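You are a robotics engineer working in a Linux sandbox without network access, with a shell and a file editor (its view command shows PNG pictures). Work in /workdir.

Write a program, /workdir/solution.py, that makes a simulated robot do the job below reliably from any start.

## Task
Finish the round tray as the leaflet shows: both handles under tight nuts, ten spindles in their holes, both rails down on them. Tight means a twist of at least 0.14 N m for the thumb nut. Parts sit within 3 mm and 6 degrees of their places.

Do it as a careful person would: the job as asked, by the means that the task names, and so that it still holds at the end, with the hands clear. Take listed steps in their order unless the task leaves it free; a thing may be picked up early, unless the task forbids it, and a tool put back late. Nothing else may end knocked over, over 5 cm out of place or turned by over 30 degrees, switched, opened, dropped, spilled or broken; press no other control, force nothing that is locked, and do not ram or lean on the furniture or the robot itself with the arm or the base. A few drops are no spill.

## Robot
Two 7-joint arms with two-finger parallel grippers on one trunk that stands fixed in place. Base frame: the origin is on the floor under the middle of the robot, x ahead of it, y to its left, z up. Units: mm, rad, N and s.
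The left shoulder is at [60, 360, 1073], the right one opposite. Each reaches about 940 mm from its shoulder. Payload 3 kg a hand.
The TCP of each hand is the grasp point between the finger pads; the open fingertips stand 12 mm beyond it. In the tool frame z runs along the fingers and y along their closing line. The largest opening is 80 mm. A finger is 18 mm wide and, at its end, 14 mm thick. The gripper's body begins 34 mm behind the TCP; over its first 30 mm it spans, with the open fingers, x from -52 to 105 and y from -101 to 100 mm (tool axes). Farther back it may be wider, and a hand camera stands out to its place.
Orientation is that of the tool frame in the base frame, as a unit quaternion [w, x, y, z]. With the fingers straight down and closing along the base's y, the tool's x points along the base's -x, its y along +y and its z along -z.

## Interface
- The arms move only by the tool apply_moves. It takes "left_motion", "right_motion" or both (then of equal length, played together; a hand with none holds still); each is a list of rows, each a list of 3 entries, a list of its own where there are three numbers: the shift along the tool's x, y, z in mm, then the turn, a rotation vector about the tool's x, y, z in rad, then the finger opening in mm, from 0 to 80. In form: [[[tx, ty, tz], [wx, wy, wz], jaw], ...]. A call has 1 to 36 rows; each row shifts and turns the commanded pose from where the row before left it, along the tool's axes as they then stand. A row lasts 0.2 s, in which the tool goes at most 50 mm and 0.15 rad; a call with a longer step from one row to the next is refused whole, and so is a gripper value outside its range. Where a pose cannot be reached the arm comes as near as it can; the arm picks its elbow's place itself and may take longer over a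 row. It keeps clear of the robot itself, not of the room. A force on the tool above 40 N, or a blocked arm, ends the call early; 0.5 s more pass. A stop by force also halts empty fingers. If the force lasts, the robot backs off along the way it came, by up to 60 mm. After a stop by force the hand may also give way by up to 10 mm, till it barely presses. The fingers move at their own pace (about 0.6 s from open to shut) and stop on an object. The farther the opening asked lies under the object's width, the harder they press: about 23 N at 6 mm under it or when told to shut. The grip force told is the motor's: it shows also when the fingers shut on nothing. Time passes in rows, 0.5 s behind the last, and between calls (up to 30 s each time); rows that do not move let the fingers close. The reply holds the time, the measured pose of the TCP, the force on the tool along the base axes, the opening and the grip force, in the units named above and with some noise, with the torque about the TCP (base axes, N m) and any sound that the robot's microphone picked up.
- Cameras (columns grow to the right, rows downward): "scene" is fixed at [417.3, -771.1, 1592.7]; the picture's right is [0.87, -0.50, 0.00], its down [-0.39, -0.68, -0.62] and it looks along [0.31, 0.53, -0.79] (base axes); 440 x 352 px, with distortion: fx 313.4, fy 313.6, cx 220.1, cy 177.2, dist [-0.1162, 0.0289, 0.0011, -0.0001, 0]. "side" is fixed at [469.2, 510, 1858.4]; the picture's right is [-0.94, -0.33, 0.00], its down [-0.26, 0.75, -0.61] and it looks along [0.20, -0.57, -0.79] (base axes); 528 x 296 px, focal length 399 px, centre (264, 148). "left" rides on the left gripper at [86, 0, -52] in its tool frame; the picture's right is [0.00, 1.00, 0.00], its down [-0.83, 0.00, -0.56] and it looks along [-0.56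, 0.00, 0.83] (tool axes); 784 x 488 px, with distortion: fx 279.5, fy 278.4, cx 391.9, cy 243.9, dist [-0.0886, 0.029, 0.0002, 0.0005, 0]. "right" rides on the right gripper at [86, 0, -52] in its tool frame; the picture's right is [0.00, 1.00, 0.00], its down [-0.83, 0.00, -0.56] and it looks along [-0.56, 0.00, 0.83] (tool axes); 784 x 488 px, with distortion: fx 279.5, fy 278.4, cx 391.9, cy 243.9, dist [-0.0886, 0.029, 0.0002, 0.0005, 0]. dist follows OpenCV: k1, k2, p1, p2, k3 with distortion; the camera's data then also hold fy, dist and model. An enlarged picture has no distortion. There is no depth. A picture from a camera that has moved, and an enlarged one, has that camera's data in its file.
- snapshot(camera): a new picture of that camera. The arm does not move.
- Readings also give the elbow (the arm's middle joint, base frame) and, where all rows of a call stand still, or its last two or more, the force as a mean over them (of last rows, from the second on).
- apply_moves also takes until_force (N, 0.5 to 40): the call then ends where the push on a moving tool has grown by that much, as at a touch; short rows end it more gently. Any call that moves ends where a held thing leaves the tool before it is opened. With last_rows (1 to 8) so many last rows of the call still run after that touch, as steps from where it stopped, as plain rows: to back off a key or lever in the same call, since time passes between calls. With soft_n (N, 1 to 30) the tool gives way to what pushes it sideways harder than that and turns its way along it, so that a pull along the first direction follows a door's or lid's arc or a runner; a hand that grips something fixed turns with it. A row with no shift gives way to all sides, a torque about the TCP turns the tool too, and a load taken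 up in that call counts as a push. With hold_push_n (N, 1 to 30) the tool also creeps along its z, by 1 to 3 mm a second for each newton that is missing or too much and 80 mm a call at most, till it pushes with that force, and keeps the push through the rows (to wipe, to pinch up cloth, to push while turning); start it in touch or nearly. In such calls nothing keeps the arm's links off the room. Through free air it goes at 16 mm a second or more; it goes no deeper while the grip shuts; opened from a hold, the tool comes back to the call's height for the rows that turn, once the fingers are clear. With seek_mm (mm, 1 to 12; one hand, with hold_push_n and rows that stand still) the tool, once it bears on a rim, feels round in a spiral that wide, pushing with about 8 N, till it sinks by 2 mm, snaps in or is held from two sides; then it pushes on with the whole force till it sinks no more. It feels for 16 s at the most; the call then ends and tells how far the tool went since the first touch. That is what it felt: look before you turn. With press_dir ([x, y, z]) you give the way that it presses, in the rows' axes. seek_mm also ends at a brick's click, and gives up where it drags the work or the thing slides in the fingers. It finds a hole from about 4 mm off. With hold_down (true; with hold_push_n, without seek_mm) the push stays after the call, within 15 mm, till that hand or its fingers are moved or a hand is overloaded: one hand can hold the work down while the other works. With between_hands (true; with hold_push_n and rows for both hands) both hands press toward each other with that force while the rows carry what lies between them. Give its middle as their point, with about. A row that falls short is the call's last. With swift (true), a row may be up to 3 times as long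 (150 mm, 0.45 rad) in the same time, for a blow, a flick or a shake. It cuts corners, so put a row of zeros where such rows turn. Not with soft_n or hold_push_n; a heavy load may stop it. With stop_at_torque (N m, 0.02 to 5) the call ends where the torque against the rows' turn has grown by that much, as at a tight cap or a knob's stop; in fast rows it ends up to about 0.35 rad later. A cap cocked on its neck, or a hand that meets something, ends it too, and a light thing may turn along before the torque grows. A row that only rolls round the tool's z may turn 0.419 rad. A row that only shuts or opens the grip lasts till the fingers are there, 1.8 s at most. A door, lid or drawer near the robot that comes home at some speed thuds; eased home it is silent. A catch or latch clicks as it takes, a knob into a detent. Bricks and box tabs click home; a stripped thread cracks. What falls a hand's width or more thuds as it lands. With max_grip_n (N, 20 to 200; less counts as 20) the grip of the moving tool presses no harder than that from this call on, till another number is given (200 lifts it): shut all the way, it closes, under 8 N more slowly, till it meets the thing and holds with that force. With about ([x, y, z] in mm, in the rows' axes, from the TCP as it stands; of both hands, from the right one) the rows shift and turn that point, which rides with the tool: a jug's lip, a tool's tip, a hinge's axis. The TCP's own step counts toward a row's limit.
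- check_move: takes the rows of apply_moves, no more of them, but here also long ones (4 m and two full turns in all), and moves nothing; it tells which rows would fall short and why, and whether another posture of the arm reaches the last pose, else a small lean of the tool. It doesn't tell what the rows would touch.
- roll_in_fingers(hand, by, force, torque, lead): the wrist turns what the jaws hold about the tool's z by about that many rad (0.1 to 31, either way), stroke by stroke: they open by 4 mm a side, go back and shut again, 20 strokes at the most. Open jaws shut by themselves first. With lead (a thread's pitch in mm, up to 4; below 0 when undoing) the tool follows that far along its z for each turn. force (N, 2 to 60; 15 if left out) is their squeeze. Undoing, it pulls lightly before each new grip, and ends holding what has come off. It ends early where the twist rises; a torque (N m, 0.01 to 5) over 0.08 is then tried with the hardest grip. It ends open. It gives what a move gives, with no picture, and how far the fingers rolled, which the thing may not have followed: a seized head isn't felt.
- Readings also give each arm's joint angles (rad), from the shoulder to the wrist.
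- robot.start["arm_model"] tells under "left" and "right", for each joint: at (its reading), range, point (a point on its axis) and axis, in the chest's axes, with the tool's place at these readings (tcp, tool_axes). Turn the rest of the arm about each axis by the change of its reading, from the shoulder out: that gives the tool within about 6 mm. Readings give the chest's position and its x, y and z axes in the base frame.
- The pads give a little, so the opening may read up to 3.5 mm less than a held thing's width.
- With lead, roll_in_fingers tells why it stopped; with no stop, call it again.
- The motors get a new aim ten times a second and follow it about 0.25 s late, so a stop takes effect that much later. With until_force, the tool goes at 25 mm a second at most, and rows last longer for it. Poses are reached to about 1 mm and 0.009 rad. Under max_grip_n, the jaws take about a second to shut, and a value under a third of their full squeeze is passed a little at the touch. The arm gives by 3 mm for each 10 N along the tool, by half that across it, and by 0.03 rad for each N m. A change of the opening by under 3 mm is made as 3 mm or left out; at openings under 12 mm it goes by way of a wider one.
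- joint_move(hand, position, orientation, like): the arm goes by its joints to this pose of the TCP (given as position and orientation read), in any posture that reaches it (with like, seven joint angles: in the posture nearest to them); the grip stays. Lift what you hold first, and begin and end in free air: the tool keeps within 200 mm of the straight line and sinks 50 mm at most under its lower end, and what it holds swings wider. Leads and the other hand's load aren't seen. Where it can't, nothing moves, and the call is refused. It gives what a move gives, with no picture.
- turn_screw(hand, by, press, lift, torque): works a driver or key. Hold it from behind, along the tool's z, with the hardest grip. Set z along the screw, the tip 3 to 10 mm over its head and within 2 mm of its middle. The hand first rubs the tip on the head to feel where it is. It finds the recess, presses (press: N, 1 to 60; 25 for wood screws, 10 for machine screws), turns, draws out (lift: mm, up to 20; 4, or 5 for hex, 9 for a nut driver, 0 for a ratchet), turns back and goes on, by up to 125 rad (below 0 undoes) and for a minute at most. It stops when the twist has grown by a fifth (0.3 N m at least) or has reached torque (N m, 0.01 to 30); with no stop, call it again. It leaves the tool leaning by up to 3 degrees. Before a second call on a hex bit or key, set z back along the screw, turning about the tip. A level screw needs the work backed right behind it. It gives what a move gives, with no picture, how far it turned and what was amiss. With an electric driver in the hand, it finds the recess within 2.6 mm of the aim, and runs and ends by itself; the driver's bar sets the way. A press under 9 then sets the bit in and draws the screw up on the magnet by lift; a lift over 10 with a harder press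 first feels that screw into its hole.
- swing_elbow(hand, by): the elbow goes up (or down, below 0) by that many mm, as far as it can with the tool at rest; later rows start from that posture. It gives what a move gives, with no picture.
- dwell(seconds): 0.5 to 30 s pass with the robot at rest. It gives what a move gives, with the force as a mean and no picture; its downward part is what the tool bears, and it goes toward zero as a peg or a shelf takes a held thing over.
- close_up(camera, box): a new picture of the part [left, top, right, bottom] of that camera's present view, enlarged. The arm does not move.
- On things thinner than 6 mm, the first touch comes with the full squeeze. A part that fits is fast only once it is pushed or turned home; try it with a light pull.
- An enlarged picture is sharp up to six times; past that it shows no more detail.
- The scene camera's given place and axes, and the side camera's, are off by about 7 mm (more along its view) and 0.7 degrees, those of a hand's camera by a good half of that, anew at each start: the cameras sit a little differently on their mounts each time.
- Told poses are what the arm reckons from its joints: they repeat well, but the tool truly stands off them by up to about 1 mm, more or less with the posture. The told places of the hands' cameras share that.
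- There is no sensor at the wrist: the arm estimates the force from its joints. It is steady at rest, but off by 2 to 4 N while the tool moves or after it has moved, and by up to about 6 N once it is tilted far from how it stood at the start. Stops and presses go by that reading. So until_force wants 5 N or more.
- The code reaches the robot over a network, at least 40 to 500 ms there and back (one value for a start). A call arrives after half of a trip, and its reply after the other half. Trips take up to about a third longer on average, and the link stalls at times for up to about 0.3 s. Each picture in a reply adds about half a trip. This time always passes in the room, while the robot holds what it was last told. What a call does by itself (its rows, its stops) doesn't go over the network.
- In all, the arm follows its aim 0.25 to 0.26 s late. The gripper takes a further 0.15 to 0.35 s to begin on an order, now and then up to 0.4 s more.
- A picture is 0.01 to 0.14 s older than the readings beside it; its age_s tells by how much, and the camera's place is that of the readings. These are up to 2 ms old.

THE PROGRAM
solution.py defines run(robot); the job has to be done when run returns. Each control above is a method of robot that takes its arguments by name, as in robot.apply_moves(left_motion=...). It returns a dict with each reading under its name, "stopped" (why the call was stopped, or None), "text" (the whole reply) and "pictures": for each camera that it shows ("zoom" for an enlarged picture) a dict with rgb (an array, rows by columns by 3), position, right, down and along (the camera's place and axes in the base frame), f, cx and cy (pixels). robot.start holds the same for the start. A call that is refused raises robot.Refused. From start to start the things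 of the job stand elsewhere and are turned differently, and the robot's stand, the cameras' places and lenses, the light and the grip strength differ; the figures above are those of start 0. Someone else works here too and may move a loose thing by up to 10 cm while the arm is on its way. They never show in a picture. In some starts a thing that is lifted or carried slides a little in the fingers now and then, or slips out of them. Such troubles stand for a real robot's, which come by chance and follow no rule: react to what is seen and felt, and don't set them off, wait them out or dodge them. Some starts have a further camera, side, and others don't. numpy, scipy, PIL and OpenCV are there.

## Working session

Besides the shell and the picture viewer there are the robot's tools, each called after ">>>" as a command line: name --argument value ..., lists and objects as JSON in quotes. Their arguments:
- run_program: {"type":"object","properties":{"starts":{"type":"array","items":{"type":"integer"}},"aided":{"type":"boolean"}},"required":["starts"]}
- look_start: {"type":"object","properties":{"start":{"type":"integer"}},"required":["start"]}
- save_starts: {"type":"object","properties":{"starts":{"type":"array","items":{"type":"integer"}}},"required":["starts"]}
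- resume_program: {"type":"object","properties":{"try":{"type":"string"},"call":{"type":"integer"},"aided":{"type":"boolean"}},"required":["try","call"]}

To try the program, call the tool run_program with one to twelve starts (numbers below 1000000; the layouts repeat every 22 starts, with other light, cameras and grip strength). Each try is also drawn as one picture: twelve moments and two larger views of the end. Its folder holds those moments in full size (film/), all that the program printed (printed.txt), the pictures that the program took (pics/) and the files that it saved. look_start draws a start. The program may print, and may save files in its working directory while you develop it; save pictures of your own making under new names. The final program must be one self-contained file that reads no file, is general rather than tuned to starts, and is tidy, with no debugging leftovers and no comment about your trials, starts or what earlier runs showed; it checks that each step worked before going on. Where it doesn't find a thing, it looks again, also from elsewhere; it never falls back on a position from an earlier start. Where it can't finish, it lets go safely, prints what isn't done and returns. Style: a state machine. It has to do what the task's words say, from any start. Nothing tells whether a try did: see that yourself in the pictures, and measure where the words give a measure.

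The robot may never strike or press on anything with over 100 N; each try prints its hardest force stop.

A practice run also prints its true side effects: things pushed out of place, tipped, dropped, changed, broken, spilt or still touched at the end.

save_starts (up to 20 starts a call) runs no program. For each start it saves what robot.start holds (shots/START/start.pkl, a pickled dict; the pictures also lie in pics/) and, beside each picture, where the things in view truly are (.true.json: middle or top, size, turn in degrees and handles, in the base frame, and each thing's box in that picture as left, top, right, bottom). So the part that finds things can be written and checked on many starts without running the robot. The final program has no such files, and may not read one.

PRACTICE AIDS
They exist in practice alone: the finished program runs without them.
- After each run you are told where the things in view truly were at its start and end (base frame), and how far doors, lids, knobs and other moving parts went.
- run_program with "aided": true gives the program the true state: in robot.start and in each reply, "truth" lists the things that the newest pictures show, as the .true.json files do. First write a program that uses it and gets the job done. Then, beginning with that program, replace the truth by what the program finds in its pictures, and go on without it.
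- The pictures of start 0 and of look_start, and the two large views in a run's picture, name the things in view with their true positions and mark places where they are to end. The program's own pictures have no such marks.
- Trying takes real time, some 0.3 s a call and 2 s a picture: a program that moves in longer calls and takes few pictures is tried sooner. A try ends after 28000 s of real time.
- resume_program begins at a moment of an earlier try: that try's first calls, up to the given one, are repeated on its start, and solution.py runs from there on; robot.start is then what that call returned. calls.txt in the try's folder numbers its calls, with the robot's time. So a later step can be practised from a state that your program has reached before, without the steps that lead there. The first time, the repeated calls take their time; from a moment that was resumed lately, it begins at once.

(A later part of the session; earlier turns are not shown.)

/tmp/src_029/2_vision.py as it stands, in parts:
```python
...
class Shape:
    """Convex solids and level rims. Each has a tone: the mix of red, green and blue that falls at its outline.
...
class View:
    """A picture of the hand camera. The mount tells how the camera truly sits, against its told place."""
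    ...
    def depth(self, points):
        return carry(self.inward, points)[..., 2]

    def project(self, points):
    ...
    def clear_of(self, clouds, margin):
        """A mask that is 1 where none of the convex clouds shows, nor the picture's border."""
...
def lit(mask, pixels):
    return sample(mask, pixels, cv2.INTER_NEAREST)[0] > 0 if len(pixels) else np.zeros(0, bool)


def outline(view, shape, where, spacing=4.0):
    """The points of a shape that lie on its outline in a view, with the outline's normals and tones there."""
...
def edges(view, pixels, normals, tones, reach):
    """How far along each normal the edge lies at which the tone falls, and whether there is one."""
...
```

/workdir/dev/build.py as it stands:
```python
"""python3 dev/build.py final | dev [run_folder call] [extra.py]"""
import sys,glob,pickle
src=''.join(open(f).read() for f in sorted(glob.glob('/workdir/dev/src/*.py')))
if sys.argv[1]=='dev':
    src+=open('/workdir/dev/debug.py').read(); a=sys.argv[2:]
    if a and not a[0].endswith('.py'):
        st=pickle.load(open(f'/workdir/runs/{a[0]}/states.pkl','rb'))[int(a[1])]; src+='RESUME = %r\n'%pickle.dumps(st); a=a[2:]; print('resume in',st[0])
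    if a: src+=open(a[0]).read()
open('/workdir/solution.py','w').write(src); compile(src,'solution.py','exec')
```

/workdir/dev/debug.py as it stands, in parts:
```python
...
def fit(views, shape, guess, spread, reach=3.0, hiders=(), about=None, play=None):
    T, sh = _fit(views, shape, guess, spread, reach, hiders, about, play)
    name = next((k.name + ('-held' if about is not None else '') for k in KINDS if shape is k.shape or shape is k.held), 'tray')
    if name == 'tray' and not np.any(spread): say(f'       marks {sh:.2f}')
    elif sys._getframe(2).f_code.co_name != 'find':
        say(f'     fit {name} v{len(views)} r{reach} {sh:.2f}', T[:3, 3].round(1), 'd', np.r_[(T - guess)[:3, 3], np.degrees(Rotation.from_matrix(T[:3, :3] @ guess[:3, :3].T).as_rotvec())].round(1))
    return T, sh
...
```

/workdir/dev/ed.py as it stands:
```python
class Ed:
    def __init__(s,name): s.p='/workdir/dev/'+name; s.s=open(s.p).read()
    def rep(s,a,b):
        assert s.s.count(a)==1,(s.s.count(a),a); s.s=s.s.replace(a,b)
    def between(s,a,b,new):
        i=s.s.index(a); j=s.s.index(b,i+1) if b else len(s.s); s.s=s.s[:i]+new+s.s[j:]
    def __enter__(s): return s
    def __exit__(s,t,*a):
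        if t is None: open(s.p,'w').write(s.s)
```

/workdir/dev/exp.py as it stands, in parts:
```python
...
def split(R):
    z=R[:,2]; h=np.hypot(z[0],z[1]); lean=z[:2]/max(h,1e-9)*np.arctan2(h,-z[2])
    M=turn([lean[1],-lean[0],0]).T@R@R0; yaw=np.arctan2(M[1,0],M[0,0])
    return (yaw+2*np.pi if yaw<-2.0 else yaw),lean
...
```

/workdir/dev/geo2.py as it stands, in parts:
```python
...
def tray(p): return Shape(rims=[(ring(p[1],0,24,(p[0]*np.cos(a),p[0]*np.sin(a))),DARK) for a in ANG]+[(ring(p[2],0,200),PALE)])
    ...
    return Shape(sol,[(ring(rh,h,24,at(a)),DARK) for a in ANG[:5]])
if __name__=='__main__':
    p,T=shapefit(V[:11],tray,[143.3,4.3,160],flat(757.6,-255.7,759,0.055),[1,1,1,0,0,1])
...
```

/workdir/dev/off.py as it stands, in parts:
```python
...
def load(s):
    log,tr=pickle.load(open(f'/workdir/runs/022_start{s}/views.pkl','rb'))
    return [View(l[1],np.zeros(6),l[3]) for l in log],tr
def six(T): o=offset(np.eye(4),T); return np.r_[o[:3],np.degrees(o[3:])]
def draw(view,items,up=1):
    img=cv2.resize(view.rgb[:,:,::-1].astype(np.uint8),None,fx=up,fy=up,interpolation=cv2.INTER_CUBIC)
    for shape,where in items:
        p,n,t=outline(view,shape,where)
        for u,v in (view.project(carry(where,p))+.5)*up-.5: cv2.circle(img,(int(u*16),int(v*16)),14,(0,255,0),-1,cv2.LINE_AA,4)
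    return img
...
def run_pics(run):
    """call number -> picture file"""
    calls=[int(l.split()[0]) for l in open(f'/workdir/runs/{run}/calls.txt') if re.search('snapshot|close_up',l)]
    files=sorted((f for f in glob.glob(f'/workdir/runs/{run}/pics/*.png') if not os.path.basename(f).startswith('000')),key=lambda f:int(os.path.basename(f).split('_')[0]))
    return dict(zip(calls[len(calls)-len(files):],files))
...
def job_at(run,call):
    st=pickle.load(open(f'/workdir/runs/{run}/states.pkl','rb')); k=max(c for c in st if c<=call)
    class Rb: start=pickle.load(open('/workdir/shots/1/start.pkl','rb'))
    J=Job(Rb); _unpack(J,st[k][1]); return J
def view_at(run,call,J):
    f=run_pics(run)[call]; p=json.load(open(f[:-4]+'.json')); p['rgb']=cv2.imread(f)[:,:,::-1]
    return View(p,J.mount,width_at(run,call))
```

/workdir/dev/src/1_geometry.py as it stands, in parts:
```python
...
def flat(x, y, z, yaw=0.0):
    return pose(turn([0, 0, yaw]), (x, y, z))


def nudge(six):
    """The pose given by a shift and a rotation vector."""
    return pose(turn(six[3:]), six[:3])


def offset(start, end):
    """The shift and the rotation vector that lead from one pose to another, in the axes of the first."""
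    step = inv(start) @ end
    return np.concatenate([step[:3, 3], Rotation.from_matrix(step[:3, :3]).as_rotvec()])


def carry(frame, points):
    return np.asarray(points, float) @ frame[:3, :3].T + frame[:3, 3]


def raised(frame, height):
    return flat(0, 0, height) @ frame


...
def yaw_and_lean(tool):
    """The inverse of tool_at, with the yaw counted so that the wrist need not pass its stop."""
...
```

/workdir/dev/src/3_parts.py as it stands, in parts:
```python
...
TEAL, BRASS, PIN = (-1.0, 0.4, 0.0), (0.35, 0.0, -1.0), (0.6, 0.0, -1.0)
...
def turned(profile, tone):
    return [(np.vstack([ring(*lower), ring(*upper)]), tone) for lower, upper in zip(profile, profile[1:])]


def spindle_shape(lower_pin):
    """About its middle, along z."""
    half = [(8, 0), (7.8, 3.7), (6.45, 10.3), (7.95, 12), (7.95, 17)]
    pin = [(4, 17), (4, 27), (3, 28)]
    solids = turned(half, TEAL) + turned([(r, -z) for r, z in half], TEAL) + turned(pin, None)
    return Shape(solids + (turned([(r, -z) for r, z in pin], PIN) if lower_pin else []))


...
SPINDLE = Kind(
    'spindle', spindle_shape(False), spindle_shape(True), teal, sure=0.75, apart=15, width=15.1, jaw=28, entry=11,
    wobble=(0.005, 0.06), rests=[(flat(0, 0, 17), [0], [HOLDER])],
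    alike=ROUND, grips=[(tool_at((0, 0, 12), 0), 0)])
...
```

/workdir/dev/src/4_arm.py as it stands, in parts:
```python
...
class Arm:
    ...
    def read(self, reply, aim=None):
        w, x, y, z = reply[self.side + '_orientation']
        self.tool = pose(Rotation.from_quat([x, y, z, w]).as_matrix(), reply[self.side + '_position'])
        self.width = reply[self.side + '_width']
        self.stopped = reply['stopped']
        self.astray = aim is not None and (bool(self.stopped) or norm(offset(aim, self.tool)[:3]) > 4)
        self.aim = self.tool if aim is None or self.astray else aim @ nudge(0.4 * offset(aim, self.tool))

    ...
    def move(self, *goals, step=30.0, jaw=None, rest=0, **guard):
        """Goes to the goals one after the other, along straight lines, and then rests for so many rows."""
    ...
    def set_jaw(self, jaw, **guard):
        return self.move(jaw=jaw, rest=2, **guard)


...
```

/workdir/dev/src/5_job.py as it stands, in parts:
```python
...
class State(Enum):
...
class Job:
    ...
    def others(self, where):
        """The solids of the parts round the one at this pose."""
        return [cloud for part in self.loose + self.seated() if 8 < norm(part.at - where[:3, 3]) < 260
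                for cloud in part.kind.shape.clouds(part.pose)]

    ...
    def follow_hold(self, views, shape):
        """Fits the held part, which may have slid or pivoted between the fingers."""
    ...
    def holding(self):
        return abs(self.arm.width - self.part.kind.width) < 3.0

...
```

View /tmp/a.png

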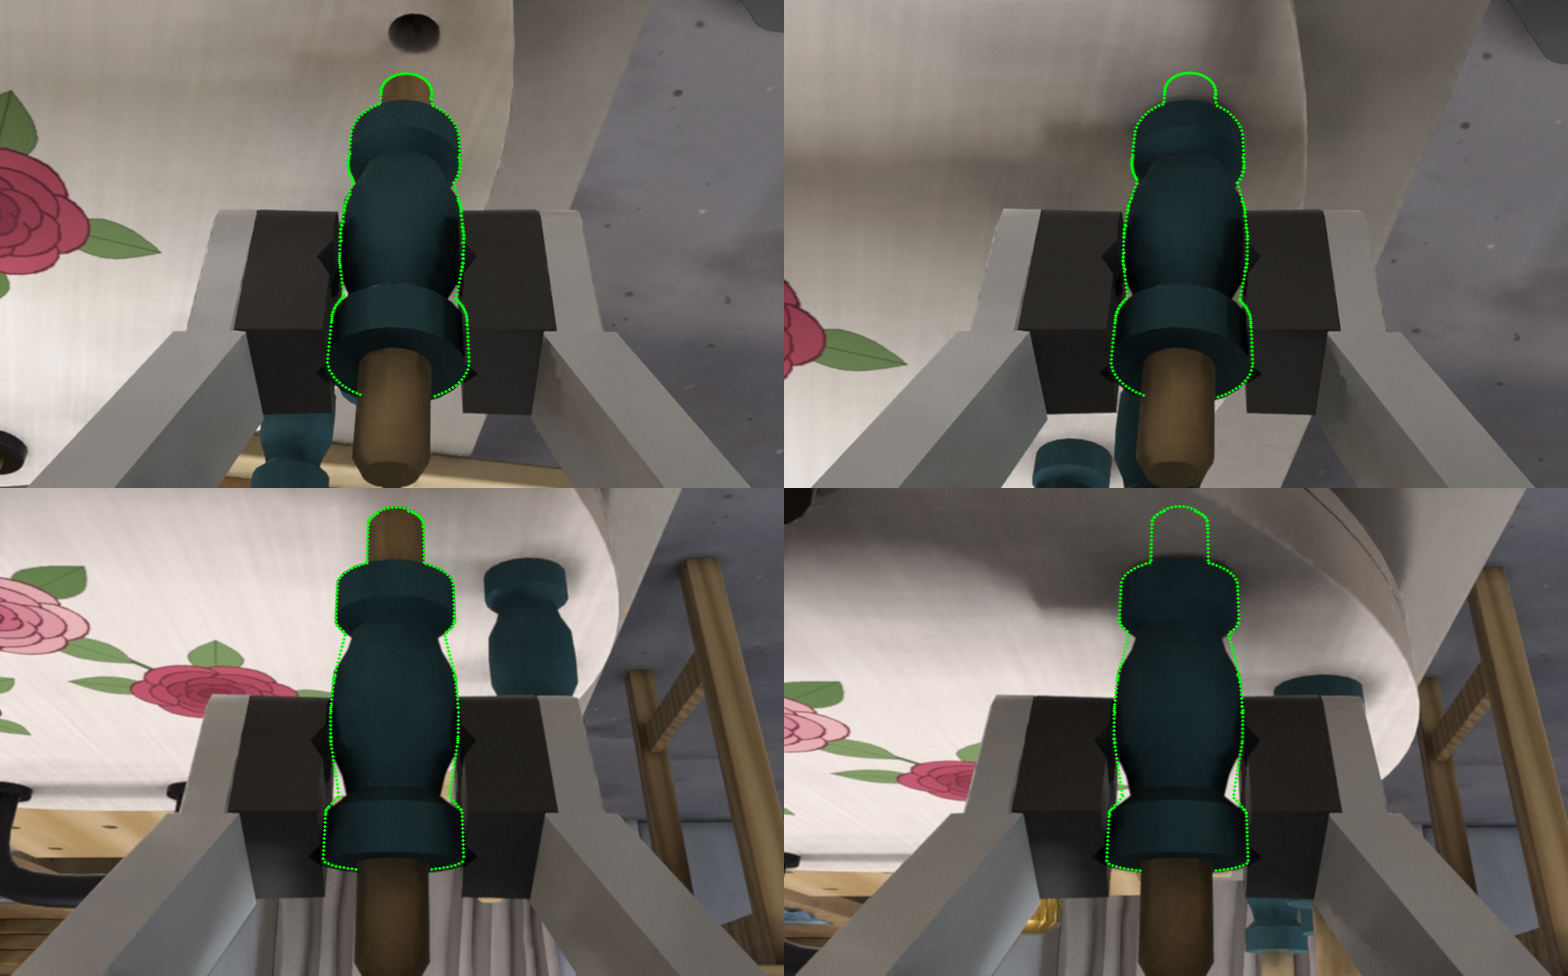

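```bash
cd /workdir; cat > /tmp/r3.py <<'E'
exec(open('/workdir/dev/off.py').read())
from scipy.optimize import least_squares
data=[]
for run in ('034_start29','034_start31','034_start32','034_start33','034_start35'):
    log=open(f'/workdir/runs/{run}/debug.txt').read().split('\n'); pics=run_pics(run)
    for l in log:
        m=re.match(r'== PLACE call (\d+) .* (far|near) spindle (\d)',l)
        if not m: continue
        c=int(m[1]); J=job_at(run,c); ks=[k for k in sorted(pics) if k>c]
        vs=[view_at(run,k,J) for k in ks[2:4]]
        if vs[1].focal[0]<400: continue
        nominal=J.hold.copy(); J.follow_hold(vs,SPINDLE.held)
        data.append((run,c,vs,nominal,J.hold,J.others(vs[0].tool@J.hold),norm(yaw_and_lean(vs[0].tool)[1])))
pickle.dump([(r,c,[(v.__dict__) for v in vs],n,h,o,l) for r,c,vs,n,h,o,l in data],open('/tmp/held.pkl','wb'))
print(len(data))
for r,c,vs,n,h,o,l in data: print(r[4:],c,'%.2f'%l,six(inv(n)@h).round(1), six(h@inv(n)).round(1))
E
python3 /tmp/r3.py | awk 'NR<30'
```

```text
50
start29 504 0.10 [ 0.5  0.2  0.2  0.1 -1.5 -0. ] [-0.2  0.2 -0.1 -0.1 -1.5  0. ]
start29 537 0.29 [ 0.1  0.1  0.1 -0.  -0.6 -0. ] [-0.   0.1 -0.1  0.  -0.6  0. ]
start29 562 0.11 [ 0.1  0.1  0.2  0.  -0.6 -0. ] [-0.   0.1 -0.2 -0.  -0.6  0. ]
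start29 587 0.08 [-0.1 -0.2  0.1 -0.1 -1.4 -0. ] [ 0.4 -0.1 -0.1  0.1 -1.4  0. ]
start29 612 0.02 [ 0.1 -0.   0.1 -0.1 -0.8 -0. ] [ 0.1 -0.  -0.1  0.1 -0.8  0. ]
start29 680 0.03 [ 0.   0.1  0.1  0.  -1.9 -0. ] [ 0.4  0.1 -0.1 -0.  -1.9  0. ]
start29 705 0.02 [-0.1  0.1  0.2 -0.  -0.7 -0. ] [ 0.2  0.1 -0.2  0.  -0.7  0. ]
start29 730 0.01 [-0.1  0.1  0.1  0.  -0.5 -0. ] [ 0.2  0.1 -0.1 -0.  -0.5  0. ]
start29 755 0.01 [-0.1  0.1  0.   0.  -1.4 -0. ] [ 0.4  0.1 -0.  -0.  -1.4  0. ]
start29 790 0.37 [-0.3  0.2  0.1  0.   0.5 -0. ] [ 0.1  0.2 -0.2 -0.   0.5  0. ]
start31 471 0.11 [ 0.1 -0.1  0.1 -0.  -0.5 -0. ] [-0.  -0.1 -0.1  0.  -0.5  0. ]
start31 504 0.30 [ 0.  -0.1  0.2  0.   0.  -0. ] [-0.1 -0.1 -0.2 -0.   0.   0. ]
start31 529 0.14 [-0.7 -0.   0.1  0.   1.  -0. ] [ 0.4 -0.  -0.2 -0.   1.   0. ]
start31 554 0.04 [ 0.1 -0.1  0.1  0.  -0.7 -0. ] [ 0.  -0.1 -0.1 -0.  -0.7  0. ]
start31 579 0.01 [-0.3  0.2  0.   0.1 -1.   0. ] [ 0.5  0.2 -0.  -0.1 -1.  -0. ]
start31 647 0.00 [-0.1  0.   0.1  0.  -0.6  0. ] [ 0.2  0.  -0.1 -0.  -0.6 -0. ]
start31 672 0.02 [-0.9  0.3  0.9  0.6 -1.5  0. ] [ 1.2  0.1 -0.9 -0.6 -1.5 -0. ]
start31 697 0.01 [-0.1  0.2  0.1  0.1 -0.9  0. ] [ 0.3  0.2 -0.1 -0.1 -0.9 -0. ]
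start31 722 0.00 [-0.3  0.3  0.   0.1 -0.8  0. ] [ 0.4  0.2 -0.  -0.1 -0.8 -0. ]
start31 750 0.36 [-0.5 -0.   0.1  0.  -0.  -0. ] [ 0.4 -0.  -0.3 -0.  -0.   0. ]
start32 565 0.12 [ 0.2  0.1  0.2  0.  -0.5 -0. ] [-0.1  0.1 -0.2 -0.  -0.5  0. ]
start32 598 0.30 [-0.2  0.   0.1 -0.  -0.4  0. ] [ 0.2  0.1 -0.2  0.  -0.4 -0. ]
start32 623 0.13 [ 0.   0.1  0.1  0.  -0.8 -0. ] [ 0.2  0.1 -0.1 -0.  -0.8  0. ]
start32 648 0.06 [-0.5 -0.   0.1 -0.1 -0.4 -0. ] [ 0.6 -0.  -0.1  0.1 -0.4  0. ]
start32 673 0.01 [-0.2  0.   0.1 -0.  -0.5 -0. ] [ 0.3  0.  -0.1  0.  -0.5  0. ]
start32 741 0.01 [ 0.  -0.   0.1 -0.  -0.7 -0. ] [ 0.1 -0.  -0.1  0.  -0.7  0. ]
start32 766 0.01 [-0.8  0.1 -0.  -0.  -0.5 -0. ] [ 0.8  0.1  0.   0.  -0.5  0. ]
start32 791 0.00 [-0.5  0.1  0.  -0.  -1.1 -0. ] [ 0.7  0.1 -0.   0.  -1.1  0. ]
```

```bash
cd /workdir; cat > /tmp/r4.py <<'E'
exec(open('/workdir/dev/off.py').read())
D=pickle.load(open('/tmp/held.pkl','rb'))
def mk(d):
    v=View.__new__(View); v.__dict__.update(d); return v
D=[(r,c,[mk(v) for v in vs],n,h,o,l) for r,c,vs,n,h,o,l in D]
def shape(half,pin,top):
    return Shape(turned(half,TEAL)+turned([(r,-z) for r,z in half],TEAL)+turned(pin,top)+turned([(r,-z) for r,z in pin],PIN))
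def profile(S,sel):
    rows=[]
    for r,c,vs,n,h,o,l in D:
        if not sel(l): continue
        v=vs[1]; tool=vs[0].tool
        T,sh=fit(vs,S,tool@h,(1,.6,.3,.005,.06,.008),1.5,o,flat(*tool[:3,3],yaw_and_lean(tool)[0]))
        p,nm,t=outline(v,S,T); px=v.project(carry(T,p)); keep=lit(v.clear_of([*v.fingers,*o],2),px)
        sc=v.focal[0]/v.depth(carry(T,p[keep])); off,ok=edges(v,px[keep],nm[keep],t[keep],1.3*np.median(sc))
        side=abs(nm[keep][:,0])>.75
        rows.append(np.c_[p[keep][:,2],off/sc,side][ok])
    R=np.vstack(rows)
    for side in (1,0):
        print('side' if side else 'end',' '.join(f"{z}:{np.median(R[m,1]):+.2f}" for z in range(-28,29) for m in [(abs(R[:,0]-z)<=.5)&(R[:,2]==side)] if m.sum()>25))
if __name__=='__main__':
    S=shape([(8,0),(7.8,3.7),(5.4,10.3),(7.95,12),(7.95,17)],[(4,17),(4,26),(2.6,28)],PIN)
    print('lean'); profile(S,lambda l:l>.25)
    print('up'); profile(S,lambda l:l<.05)
    ims=[]
    for k in (1,19,5,48):
        r,c,vs,n,h,o,l=D[k]; tool=vs[0].tool
        T,sh=fit(vs,S,tool@h,(1,.6,.3,.005,.06,.008),1.5,o,flat(*tool[:3,3],yaw_and_lean(tool)[0]))
        ims.append(draw(vs[1],[(S,T)],2)[:,600:980])
    cv2.imwrite('/tmp/a.png',np.hstack(ims))
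E
python3 /tmp/r4.py
```

```text
lean
side -26:+0.01 -24:-0.03 -22:-0.02 -17:-0.02 -16:+0.01 -15:+0.01 -14:+0.00 -13:-0.00 -12:+0.00 -8:-0.21 -7:-0.16 -6:-0.00 -5:+0.14 -4:+0.08 19:+0.00 20:+0.01 21:+0.00 22:+0.01 23:+0.01 24:+0.01 25:+0.01 26:+0.05 27:+0.26
end -28:+0.03 -26:+0.10 -17:-0.03 -12:+0.07 17:+0.03 26:+0.07
up
side -26:-0.00 -25:-0.00 -17:-0.03 -16:+0.02 -15:+0.05 -14:+0.03 -13:+0.03 -12:+0.05 -6:+0.13 -5:+0.21 -4:+0.17 21:+0.02 22:+0.03 23:+0.03 24:+0.04 25:+0.04 26:+0.09 27:+0.18 28:+0.16
end -28:-0.01 -27:+0.03 -26:+0.03 -17:-0.06 12:+0.16 17:-0.02 26:+0.25 28:+0.02
```

View /tmp/a.png

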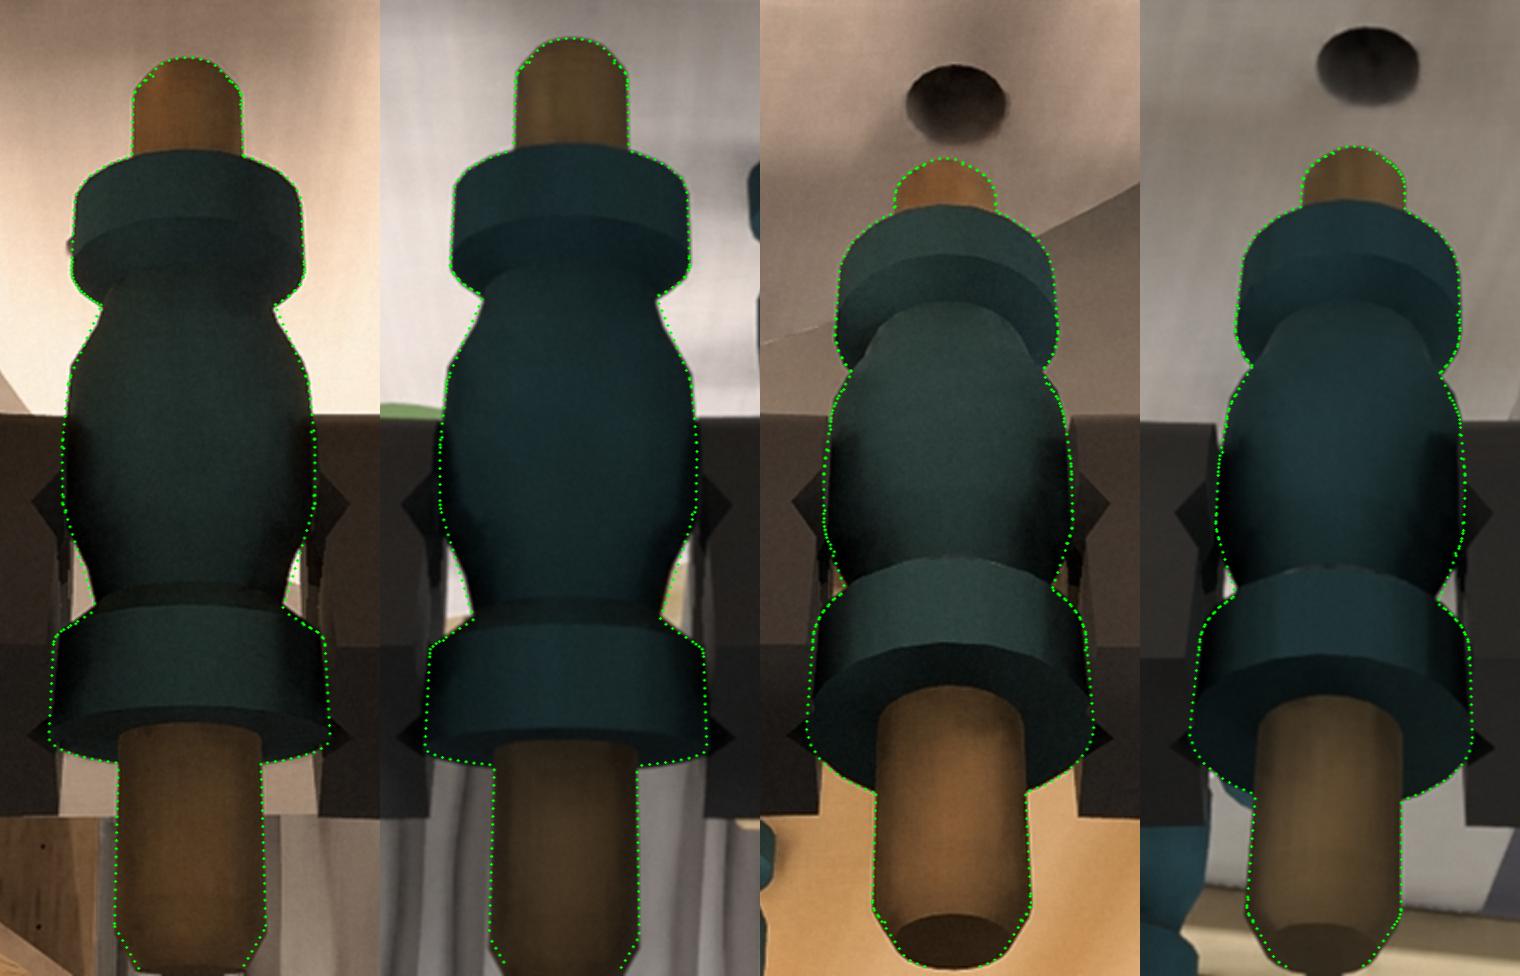

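```bash
cd /workdir; cat > /tmp/r5.py <<'E'
__name__='x'
exec(open('/tmp/r4.py').read())
half=[(8,0),(7.7,4.8),(5.0,10.3),(8,12),(8,17)]
for pin in ([(4,17),(4,26),(2.7,28)],[(4,17),(4,26.2),(2.8,28)]):
  for top in (None,PIN):
    S=shape(half,pin,top); R=[]
    for r,c,vs,n,h,o,l in D:
        tool=vs[0].tool
        T,sh=fit(vs,S,tool@n,(1,.6,.3,.005,.06,.008),2.5,o,flat(*tool[:3,3],yaw_and_lean(tool)[0]))
        H=inv(tool)@T; R.append([l,sh,*six(H@inv(n))[:5],*(carry(H,(0,0,-28))-carry(n,(0,0,-28)))])
    R=np.array(R); up=R[:,0]<.15
    print(pin[1:],top); print(' up',np.median(R[up],0).round(2),R[up].std(0).round(2)); print(' ln',np.median(R[~up],0).round(2),R[~up].std(0).round(2))
profile(S,lambda l:l>.25)
E
python3 /tmp/r5.py
```

```text
[(4, 26), (2.7, 28)] None
 up [ 0.02  0.99 -0.27  0.15 -0.04 -0.03  0.81  0.23  0.15 -0.04] [0.04 0.02 0.27 0.23 0.06 0.11 1.17 0.9  0.28 0.09]
 ln [ 0.36  0.96 -0.25  0.27 -0.09 -0.04  1.43  0.71  0.29 -0.36] [0.07 0.05 0.58 0.21 0.13 0.04 0.92 0.94 0.22 0.35]
[(4, 26), (2.7, 28)] (0.6, 0.0, -1.0)
 up [ 0.02  0.98 -0.3   0.19 -0.09 -0.04  0.9   0.38  0.16 -0.09] [0.04 0.07 0.26 0.21 0.08 0.34 1.2  0.91 0.3  0.13]
 ln [ 0.36  0.96 -0.21  0.29 -0.16 -0.01  1.5   0.82  0.28 -0.46] [0.07 0.05 0.58 0.22 0.16 0.1  0.77 0.91 0.22 0.38]
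[(4, 26.2), (2.8, 28)] None
 up [ 0.02  0.99 -0.2   0.15 -0.05 -0.02  0.57  0.13  0.15 -0.04] [0.04 0.02 0.27 0.23 0.06 0.11 1.19 0.91 0.28 0.08]
 ln [ 0.36  0.97 -0.19  0.27 -0.09 -0.04  1.1   0.58  0.29 -0.29] [0.07 0.04 0.59 0.21 0.12 0.04 0.86 0.91 0.22 0.34]
[(4, 26.2), (2.8, 28)] (0.6, 0.0, -1.0)
 up [ 0.02  0.99 -0.22  0.18 -0.1  -0.04  0.61  0.28  0.16 -0.09] [0.04 0.05 0.27 0.22 0.09 0.38 1.2  0.91 0.3  0.12]
 ln [ 0.36  0.97 -0.17  0.3  -0.17 -0.01  1.18  0.69  0.28 -0.39] [0.07 0.05 0.58 0.22 0.16 0.1  0.8  0.9  0.22 0.36]
side -26:+0.00 -25:-0.01 -23:-0.01 -17:-0.04 -16:-0.03 -15:-0.01 -14:-0.01 -12:-0.04 -8:-0.09 -7:-0.15 -6:-0.10 -5:-0.03 9:+0.12 19:-0.00 20:+0.01 21:+0.01 22:+0.02 23:+0.01 24:+0.01 25:+0.01 26:+0.03 27:+0.13
end -28:+0.01 -26:+0.07 -17:-0.02 -12:+0.00 11:+0.38 17:+0.03 28:-0.01
```

```bash
cd /workdir; python3 - <<'E'
exec(open('/workdir/dev/ed.py').read())
with Ed('src/3_parts.py') as e:
    e.rep("half = [(8, 0), (7.8, 3.7), (6.45, 10.3), (7.95, 12), (7.95, 17)]","half = [(8, 0), (7.7, 4.6), (5.0, 10.2), (8, 12), (8, 17)]")
    e.rep("pin = [(4, 17), (4, 27), (3, 28)]","pin = [(4, 17), (4, 26.4), (2.85, 28)]")
E
cat > /tmp/r1.py <<'E'
exec(open('/workdir/dev/off.py').read())
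import sys
for run in sys.argv[1:]:
    st=pickle.load(open(f'/workdir/runs/{run}/states.pkl','rb')); log=open(f'/workdir/runs/{run}/debug.txt').read().split('\n')
    pics=run_pics(run); keys=sorted(st)
    for l in log:
        m=re.match(r'== CHECK call (\d+) .* (far|near) spindle (\d)',l)
        if not m: continue
        c=int(m[1]); J=job_at(run,c); P=job_at(run,c-1)
        if P.hold is None: continue
        J.hold=P.hold; J.part=P.part; J.seat=P.seat
        air=[view_at(run,k,J) for k in (c-7,c-6)]
        J.follow_hold(air,SPINDLE.held); H=J.hold.copy()
        vs=[view_at(run,k,J) for k in (c-3,c-2)]
        tool=vs[0].tool; about=flat(*tool[:3,3],yaw_and_lean(tool)[0]); A=tool@H
        T,sh=fit(vs,SPINDLE.shape,tool@J.hold,(1,1,1,.05,.1,.008),1.5,J.others(tool@J.hold),about)
        seat=J.tray@J.seat.place; R=about[:3,:3].T
        foot=R@(carry(T,(0,0,-17))-carry(seat,(0,0,-17))); ax=R@T[:3,2]
        rel=[x for x in log if re.match(rf'\s+#{c} ',x)][0]; pre=[x for x in log if re.match(rf'\s+#{c-1} ',x)][0]
        print(run[9:],m[2][0]+m[3],c,'%.2f'%sh,'foot %.1f %.1f %.1f'%tuple(foot),'air %.1f %.1f'%tuple(np.degrees((R@A[:3,2])[:2])),'tilt %.1f %.1f'%tuple(np.degrees(ax[:2])),'THUD' if 'thud' in rel else '',flush=True)
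E
for s in 29 31 32 33 35; do python3 /tmp/r1.py 034_start$s > /tmp/r1_$s.txt 2>&1 & done; wait; cat /tmp/r1_*.txt
```

```text
29 f1 517 1.00 foot 0.2 0.1 0.7 air 1.2 0.2 tilt 1.1 0.1 
29 f2 550 0.99 foot -0.3 -0.0 0.6 air 0.4 -0.2 tilt 0.1 -0.3 
29 f3 575 1.00 foot -0.2 0.4 0.6 air 0.8 -0.0 tilt 0.7 0.1 
29 f4 600 1.00 foot 0.1 -0.2 1.0 air 1.4 -0.1 tilt 1.4 0.9 
29 f5 625 0.99 foot 0.3 0.7 0.9 air 1.2 -0.1 tilt 0.8 0.2 
29 n1 693 1.00 foot 0.6 0.1 0.4 air 1.6 0.1 tilt 1.4 0.2 
29 n2 718 1.00 foot -0.3 -0.0 1.0 air 1.4 -0.1 tilt 1.2 0.0 
29 n3 743 1.00 foot -0.0 0.3 0.1 air 1.2 0.1 tilt 0.9 0.2 
29 n4 776 1.00 foot 0.1 0.2 0.7 air 1.2 0.0 tilt 0.9 -0.0 
29 n5 803 0.98 foot 0.3 0.3 0.3 air 1.0 -0.1 tilt 0.3 -0.4 
31 f1 484 1.00 foot 0.1 0.0 0.8 air 0.8 0.1 tilt 0.9 0.0 
31 f2 517 0.98 foot 0.2 -0.2 0.5 air 0.6 -0.1 tilt 0.9 -0.4 
31 f3 542 1.00 foot -0.2 -0.2 0.9 air 0.9 -0.0 tilt 1.0 -0.2 
31 f4 567 1.00 foot -0.1 0.0 0.9 air 1.0 -0.3 tilt 0.9 -0.5 
31 f5 592 1.00 foot 0.2 -0.1 0.2 air 1.2 -0.0 tilt 1.4 -1.3 
31 n1 660 1.00 foot -0.1 -0.0 0.3 air 0.9 -0.3 tilt 0.8 -0.4 
31 n2 685 1.00 foot 0.0 -0.1 0.2 air 2.1 -0.4 tilt 2.2 -1.1 
31 n3 710 1.00 foot 0.1 -0.2 0.3 air 1.1 0.2 tilt 1.1 -0.3 
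31 n4 735 1.00 foot -0.0 -0.1 0.6 air 1.2 0.3 tilt 1.5 -1.0 
31 n5 763 0.99 foot 0.5 0.2 0.9 air 0.7 -0.1 tilt 0.0 -0.3 THUD
32 f1 578 1.00 foot 0.4 0.2 0.1 air 0.5 0.0 tilt 0.6 -0.0 
32 f2 611 0.99 foot -0.1 0.0 0.7 air 0.8 0.3 tilt 0.5 0.1 
32 f3 636 1.00 foot 0.2 0.3 0.2 air 0.8 -0.1 tilt 0.7 -0.1 
32 f4 661 1.00 foot 0.7 0.1 0.6 air 1.1 -0.0 tilt 0.9 0.2 
32 f5 686 0.99 foot 0.2 -0.4 0.2 air 1.0 -0.1 tilt 1.0 0.0 
32 n1 754 0.99 foot 0.3 0.1 0.7 air 0.9 0.1 tilt 0.9 0.2 
32 n2 779 0.99 foot 0.6 0.3 0.3 air 0.9 0.1 tilt 0.9 0.1 
32 n3 804 1.00 foot 0.0 0.3 0.7 air 1.2 0.1 tilt 1.0 0.2 
32 n4 829 1.00 foot 0.6 0.6 0.8 air 1.7 -0.2 tilt 1.6 -0.0 
32 n5 857 0.97 foot 0.7 0.3 0.2 air 0.3 0.0 tilt -0.3 -0.3 
33 f1 488 1.00 foot 0.3 0.2 0.5 air 1.5 -0.0 tilt 1.4 -0.1 
33 f2 522 0.98 foot 0.0 0.2 0.4 air 0.4 -0.1 tilt 0.1 -0.3 
33 f3 547 1.00 foot 0.1 -0.2 0.4 air 0.2 -0.1 tilt 0.1 -0.0 
33 f4 572 1.00 foot -0.1 0.4 0.5 air 1.0 -0.2 tilt 0.8 -0.3 
33 f5 597 1.00 foot 0.1 0.1 0.7 air 1.4 0.1 tilt 1.2 0.1 
33 n1 700 0.99 foot 0.1 0.4 0.2 air 1.4 -0.3 tilt 1.0 -0.1 
33 n2 725 1.00 foot -0.0 0.3 0.4 air 1.3 0.2 tilt 1.2 0.2 
33 n3 750 1.00 foot -0.2 0.5 0.4 air 1.0 -0.0 tilt 0.6 -0.1 
33 n4 775 1.00 foot 0.2 -0.2 0.5 air 1.3 -0.1 tilt 1.3 -0.4 
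33 n5 802 0.99 foot 0.6 0.0 0.6 air 0.5 0.0 tilt -0.2 -0.1 
35 f1 646 1.00 foot 0.1 -0.1 0.6 air 1.0 0.2 tilt 0.7 -0.0 
35 f2 680 1.00 foot 0.6 -0.2 0.5 air 0.6 -0.0 tilt 0.5 -0.1 
35 f3 713 1.00 foot 0.5 -0.1 0.3 air 1.0 0.0 tilt 0.7 -0.0 
35 f4 738 1.00 foot 0.5 -0.1 0.3 air 0.8 0.0 tilt 0.7 -0.0 
35 f5 763 1.00 foot 0.4 0.2 0.2 air 1.3 0.1 tilt 1.3 -0.4 
35 n1 863 1.00 foot 0.1 0.2 0.3 air 1.5 0.1 tilt 1.5 -0.2 
35 n2 888 1.00 foot 0.5 -0.5 0.8 air 1.1 -0.2 tilt 1.2 -0.4 
35 n3 913 1.00 foot 0.3 -0.1 0.6 air 0.9 0.2 tilt 1.0 -0.5 
35 n4 938 1.00 foot 0.5 -0.4 0.9 air 1.1 0.1 tilt 1.4 -0.5 THUD
35 n4 989 0.99 foot 0.8 -0.3 0.7 air 0.8 -0.1 tilt -0.1 0.0 
```

```bash
cat /tmp/h1.py; cd /workdir; ls runs | tail -3; grep -n "half = \|pin = " dev/src/3_parts.py
```

```text
def HOOK(job, state):
    if state is State.CHOOSE and not job.seats[0].done:
        for s in job.seats[:12]: s.done = True
    if state is State.CHOOSE and job.seats[13].done and len(job.racked()) > 1:
        keep = min(job.racked(), key=lambda p: norm(p.at - job.anchor))
        job.loose = [p for p in job.loose if p.kind is not SPINDLE or p is keep]
        job.obstacles = (lambda f: lambda but: f(but))(job.obstacles) if 0 else None
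        del job.obstacles
    if state is State.CHOOSE and job.seats[14].done: return State.LEAVE
    return state
034_start34
034_start35
034_start36
20:    half = [(8, 0), (7.7, 4.6), (5.0, 10.2), (8, 12), (8, 17)]
21:    pin = [(4, 17), (4, 26.4), (2.85, 28)]
```

```bash
cd /workdir; cat > /tmp/x2.py <<'E'
TOTAL = [0]; rng = np.random.default_rng(int(abs(time.time()*1000)) % 100000); _out = open('cyc.txt', 'w')
def HOOK(job, state):
    if state is State.CHOOSE and not job.seats[0].done:
        for s in job.seats[:12]: s.done = True
    if state is State.CHECK:
        arm = job.arm; r = job.robot; base = arm.tool.copy(); last = {}
        rd = arm.read
        def read(reply, aim=None): last['t'] = reply['text']; last['f'] = np.array(reply['right_ft_force']); rd(reply, aim)
        arm.read = read; ok = True
        for n in range(40):
            if TOTAL[0] >= 110: return None
            TOTAL[0] += 1
            arm.move(base, rest=1, jaw=28); arm.set_jaw(0); g = arm.tool.copy()
            if not job.holding(): print('LOST', n, file=_out, flush=True); ok = False; arm.set_jaw(28); break
            want = np.r_[rng.uniform(-.7, .7), rng.uniform(-.5, .5), -rng.uniform(-.6, 2.2)]
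            arm.move(g @ nudge([0, 0, -3, 0, 0, 0]), g @ nudge([*want, 0, 0, 0]), step=1.2, rest=3); h = arm.tool.copy(); f = last['f']
            arm.set_jaw(28); thud = 'thud' in last['t']
            print(n, *offset(g, h)[:3].round(2), *offset(base, h)[:2].round(2), *(h[:3, :3].T @ (f - last['f'])).round(1), int(thud), file=_out, flush=True)
            if thud: ok = False; break
        del arm.read
        arm.move(raised(arm.aim, 20), step=5)
        job.seat.filled = ok; job.seat.done = True
        if all(s.done for s in job.seats[12:17]):
            for s in job.seats[12:17]: s.done = s.filled
        return State.CHOOSE
    return state
E
python3 dev/build.py dev /tmp/x2.py
```

```text
(no output)
```

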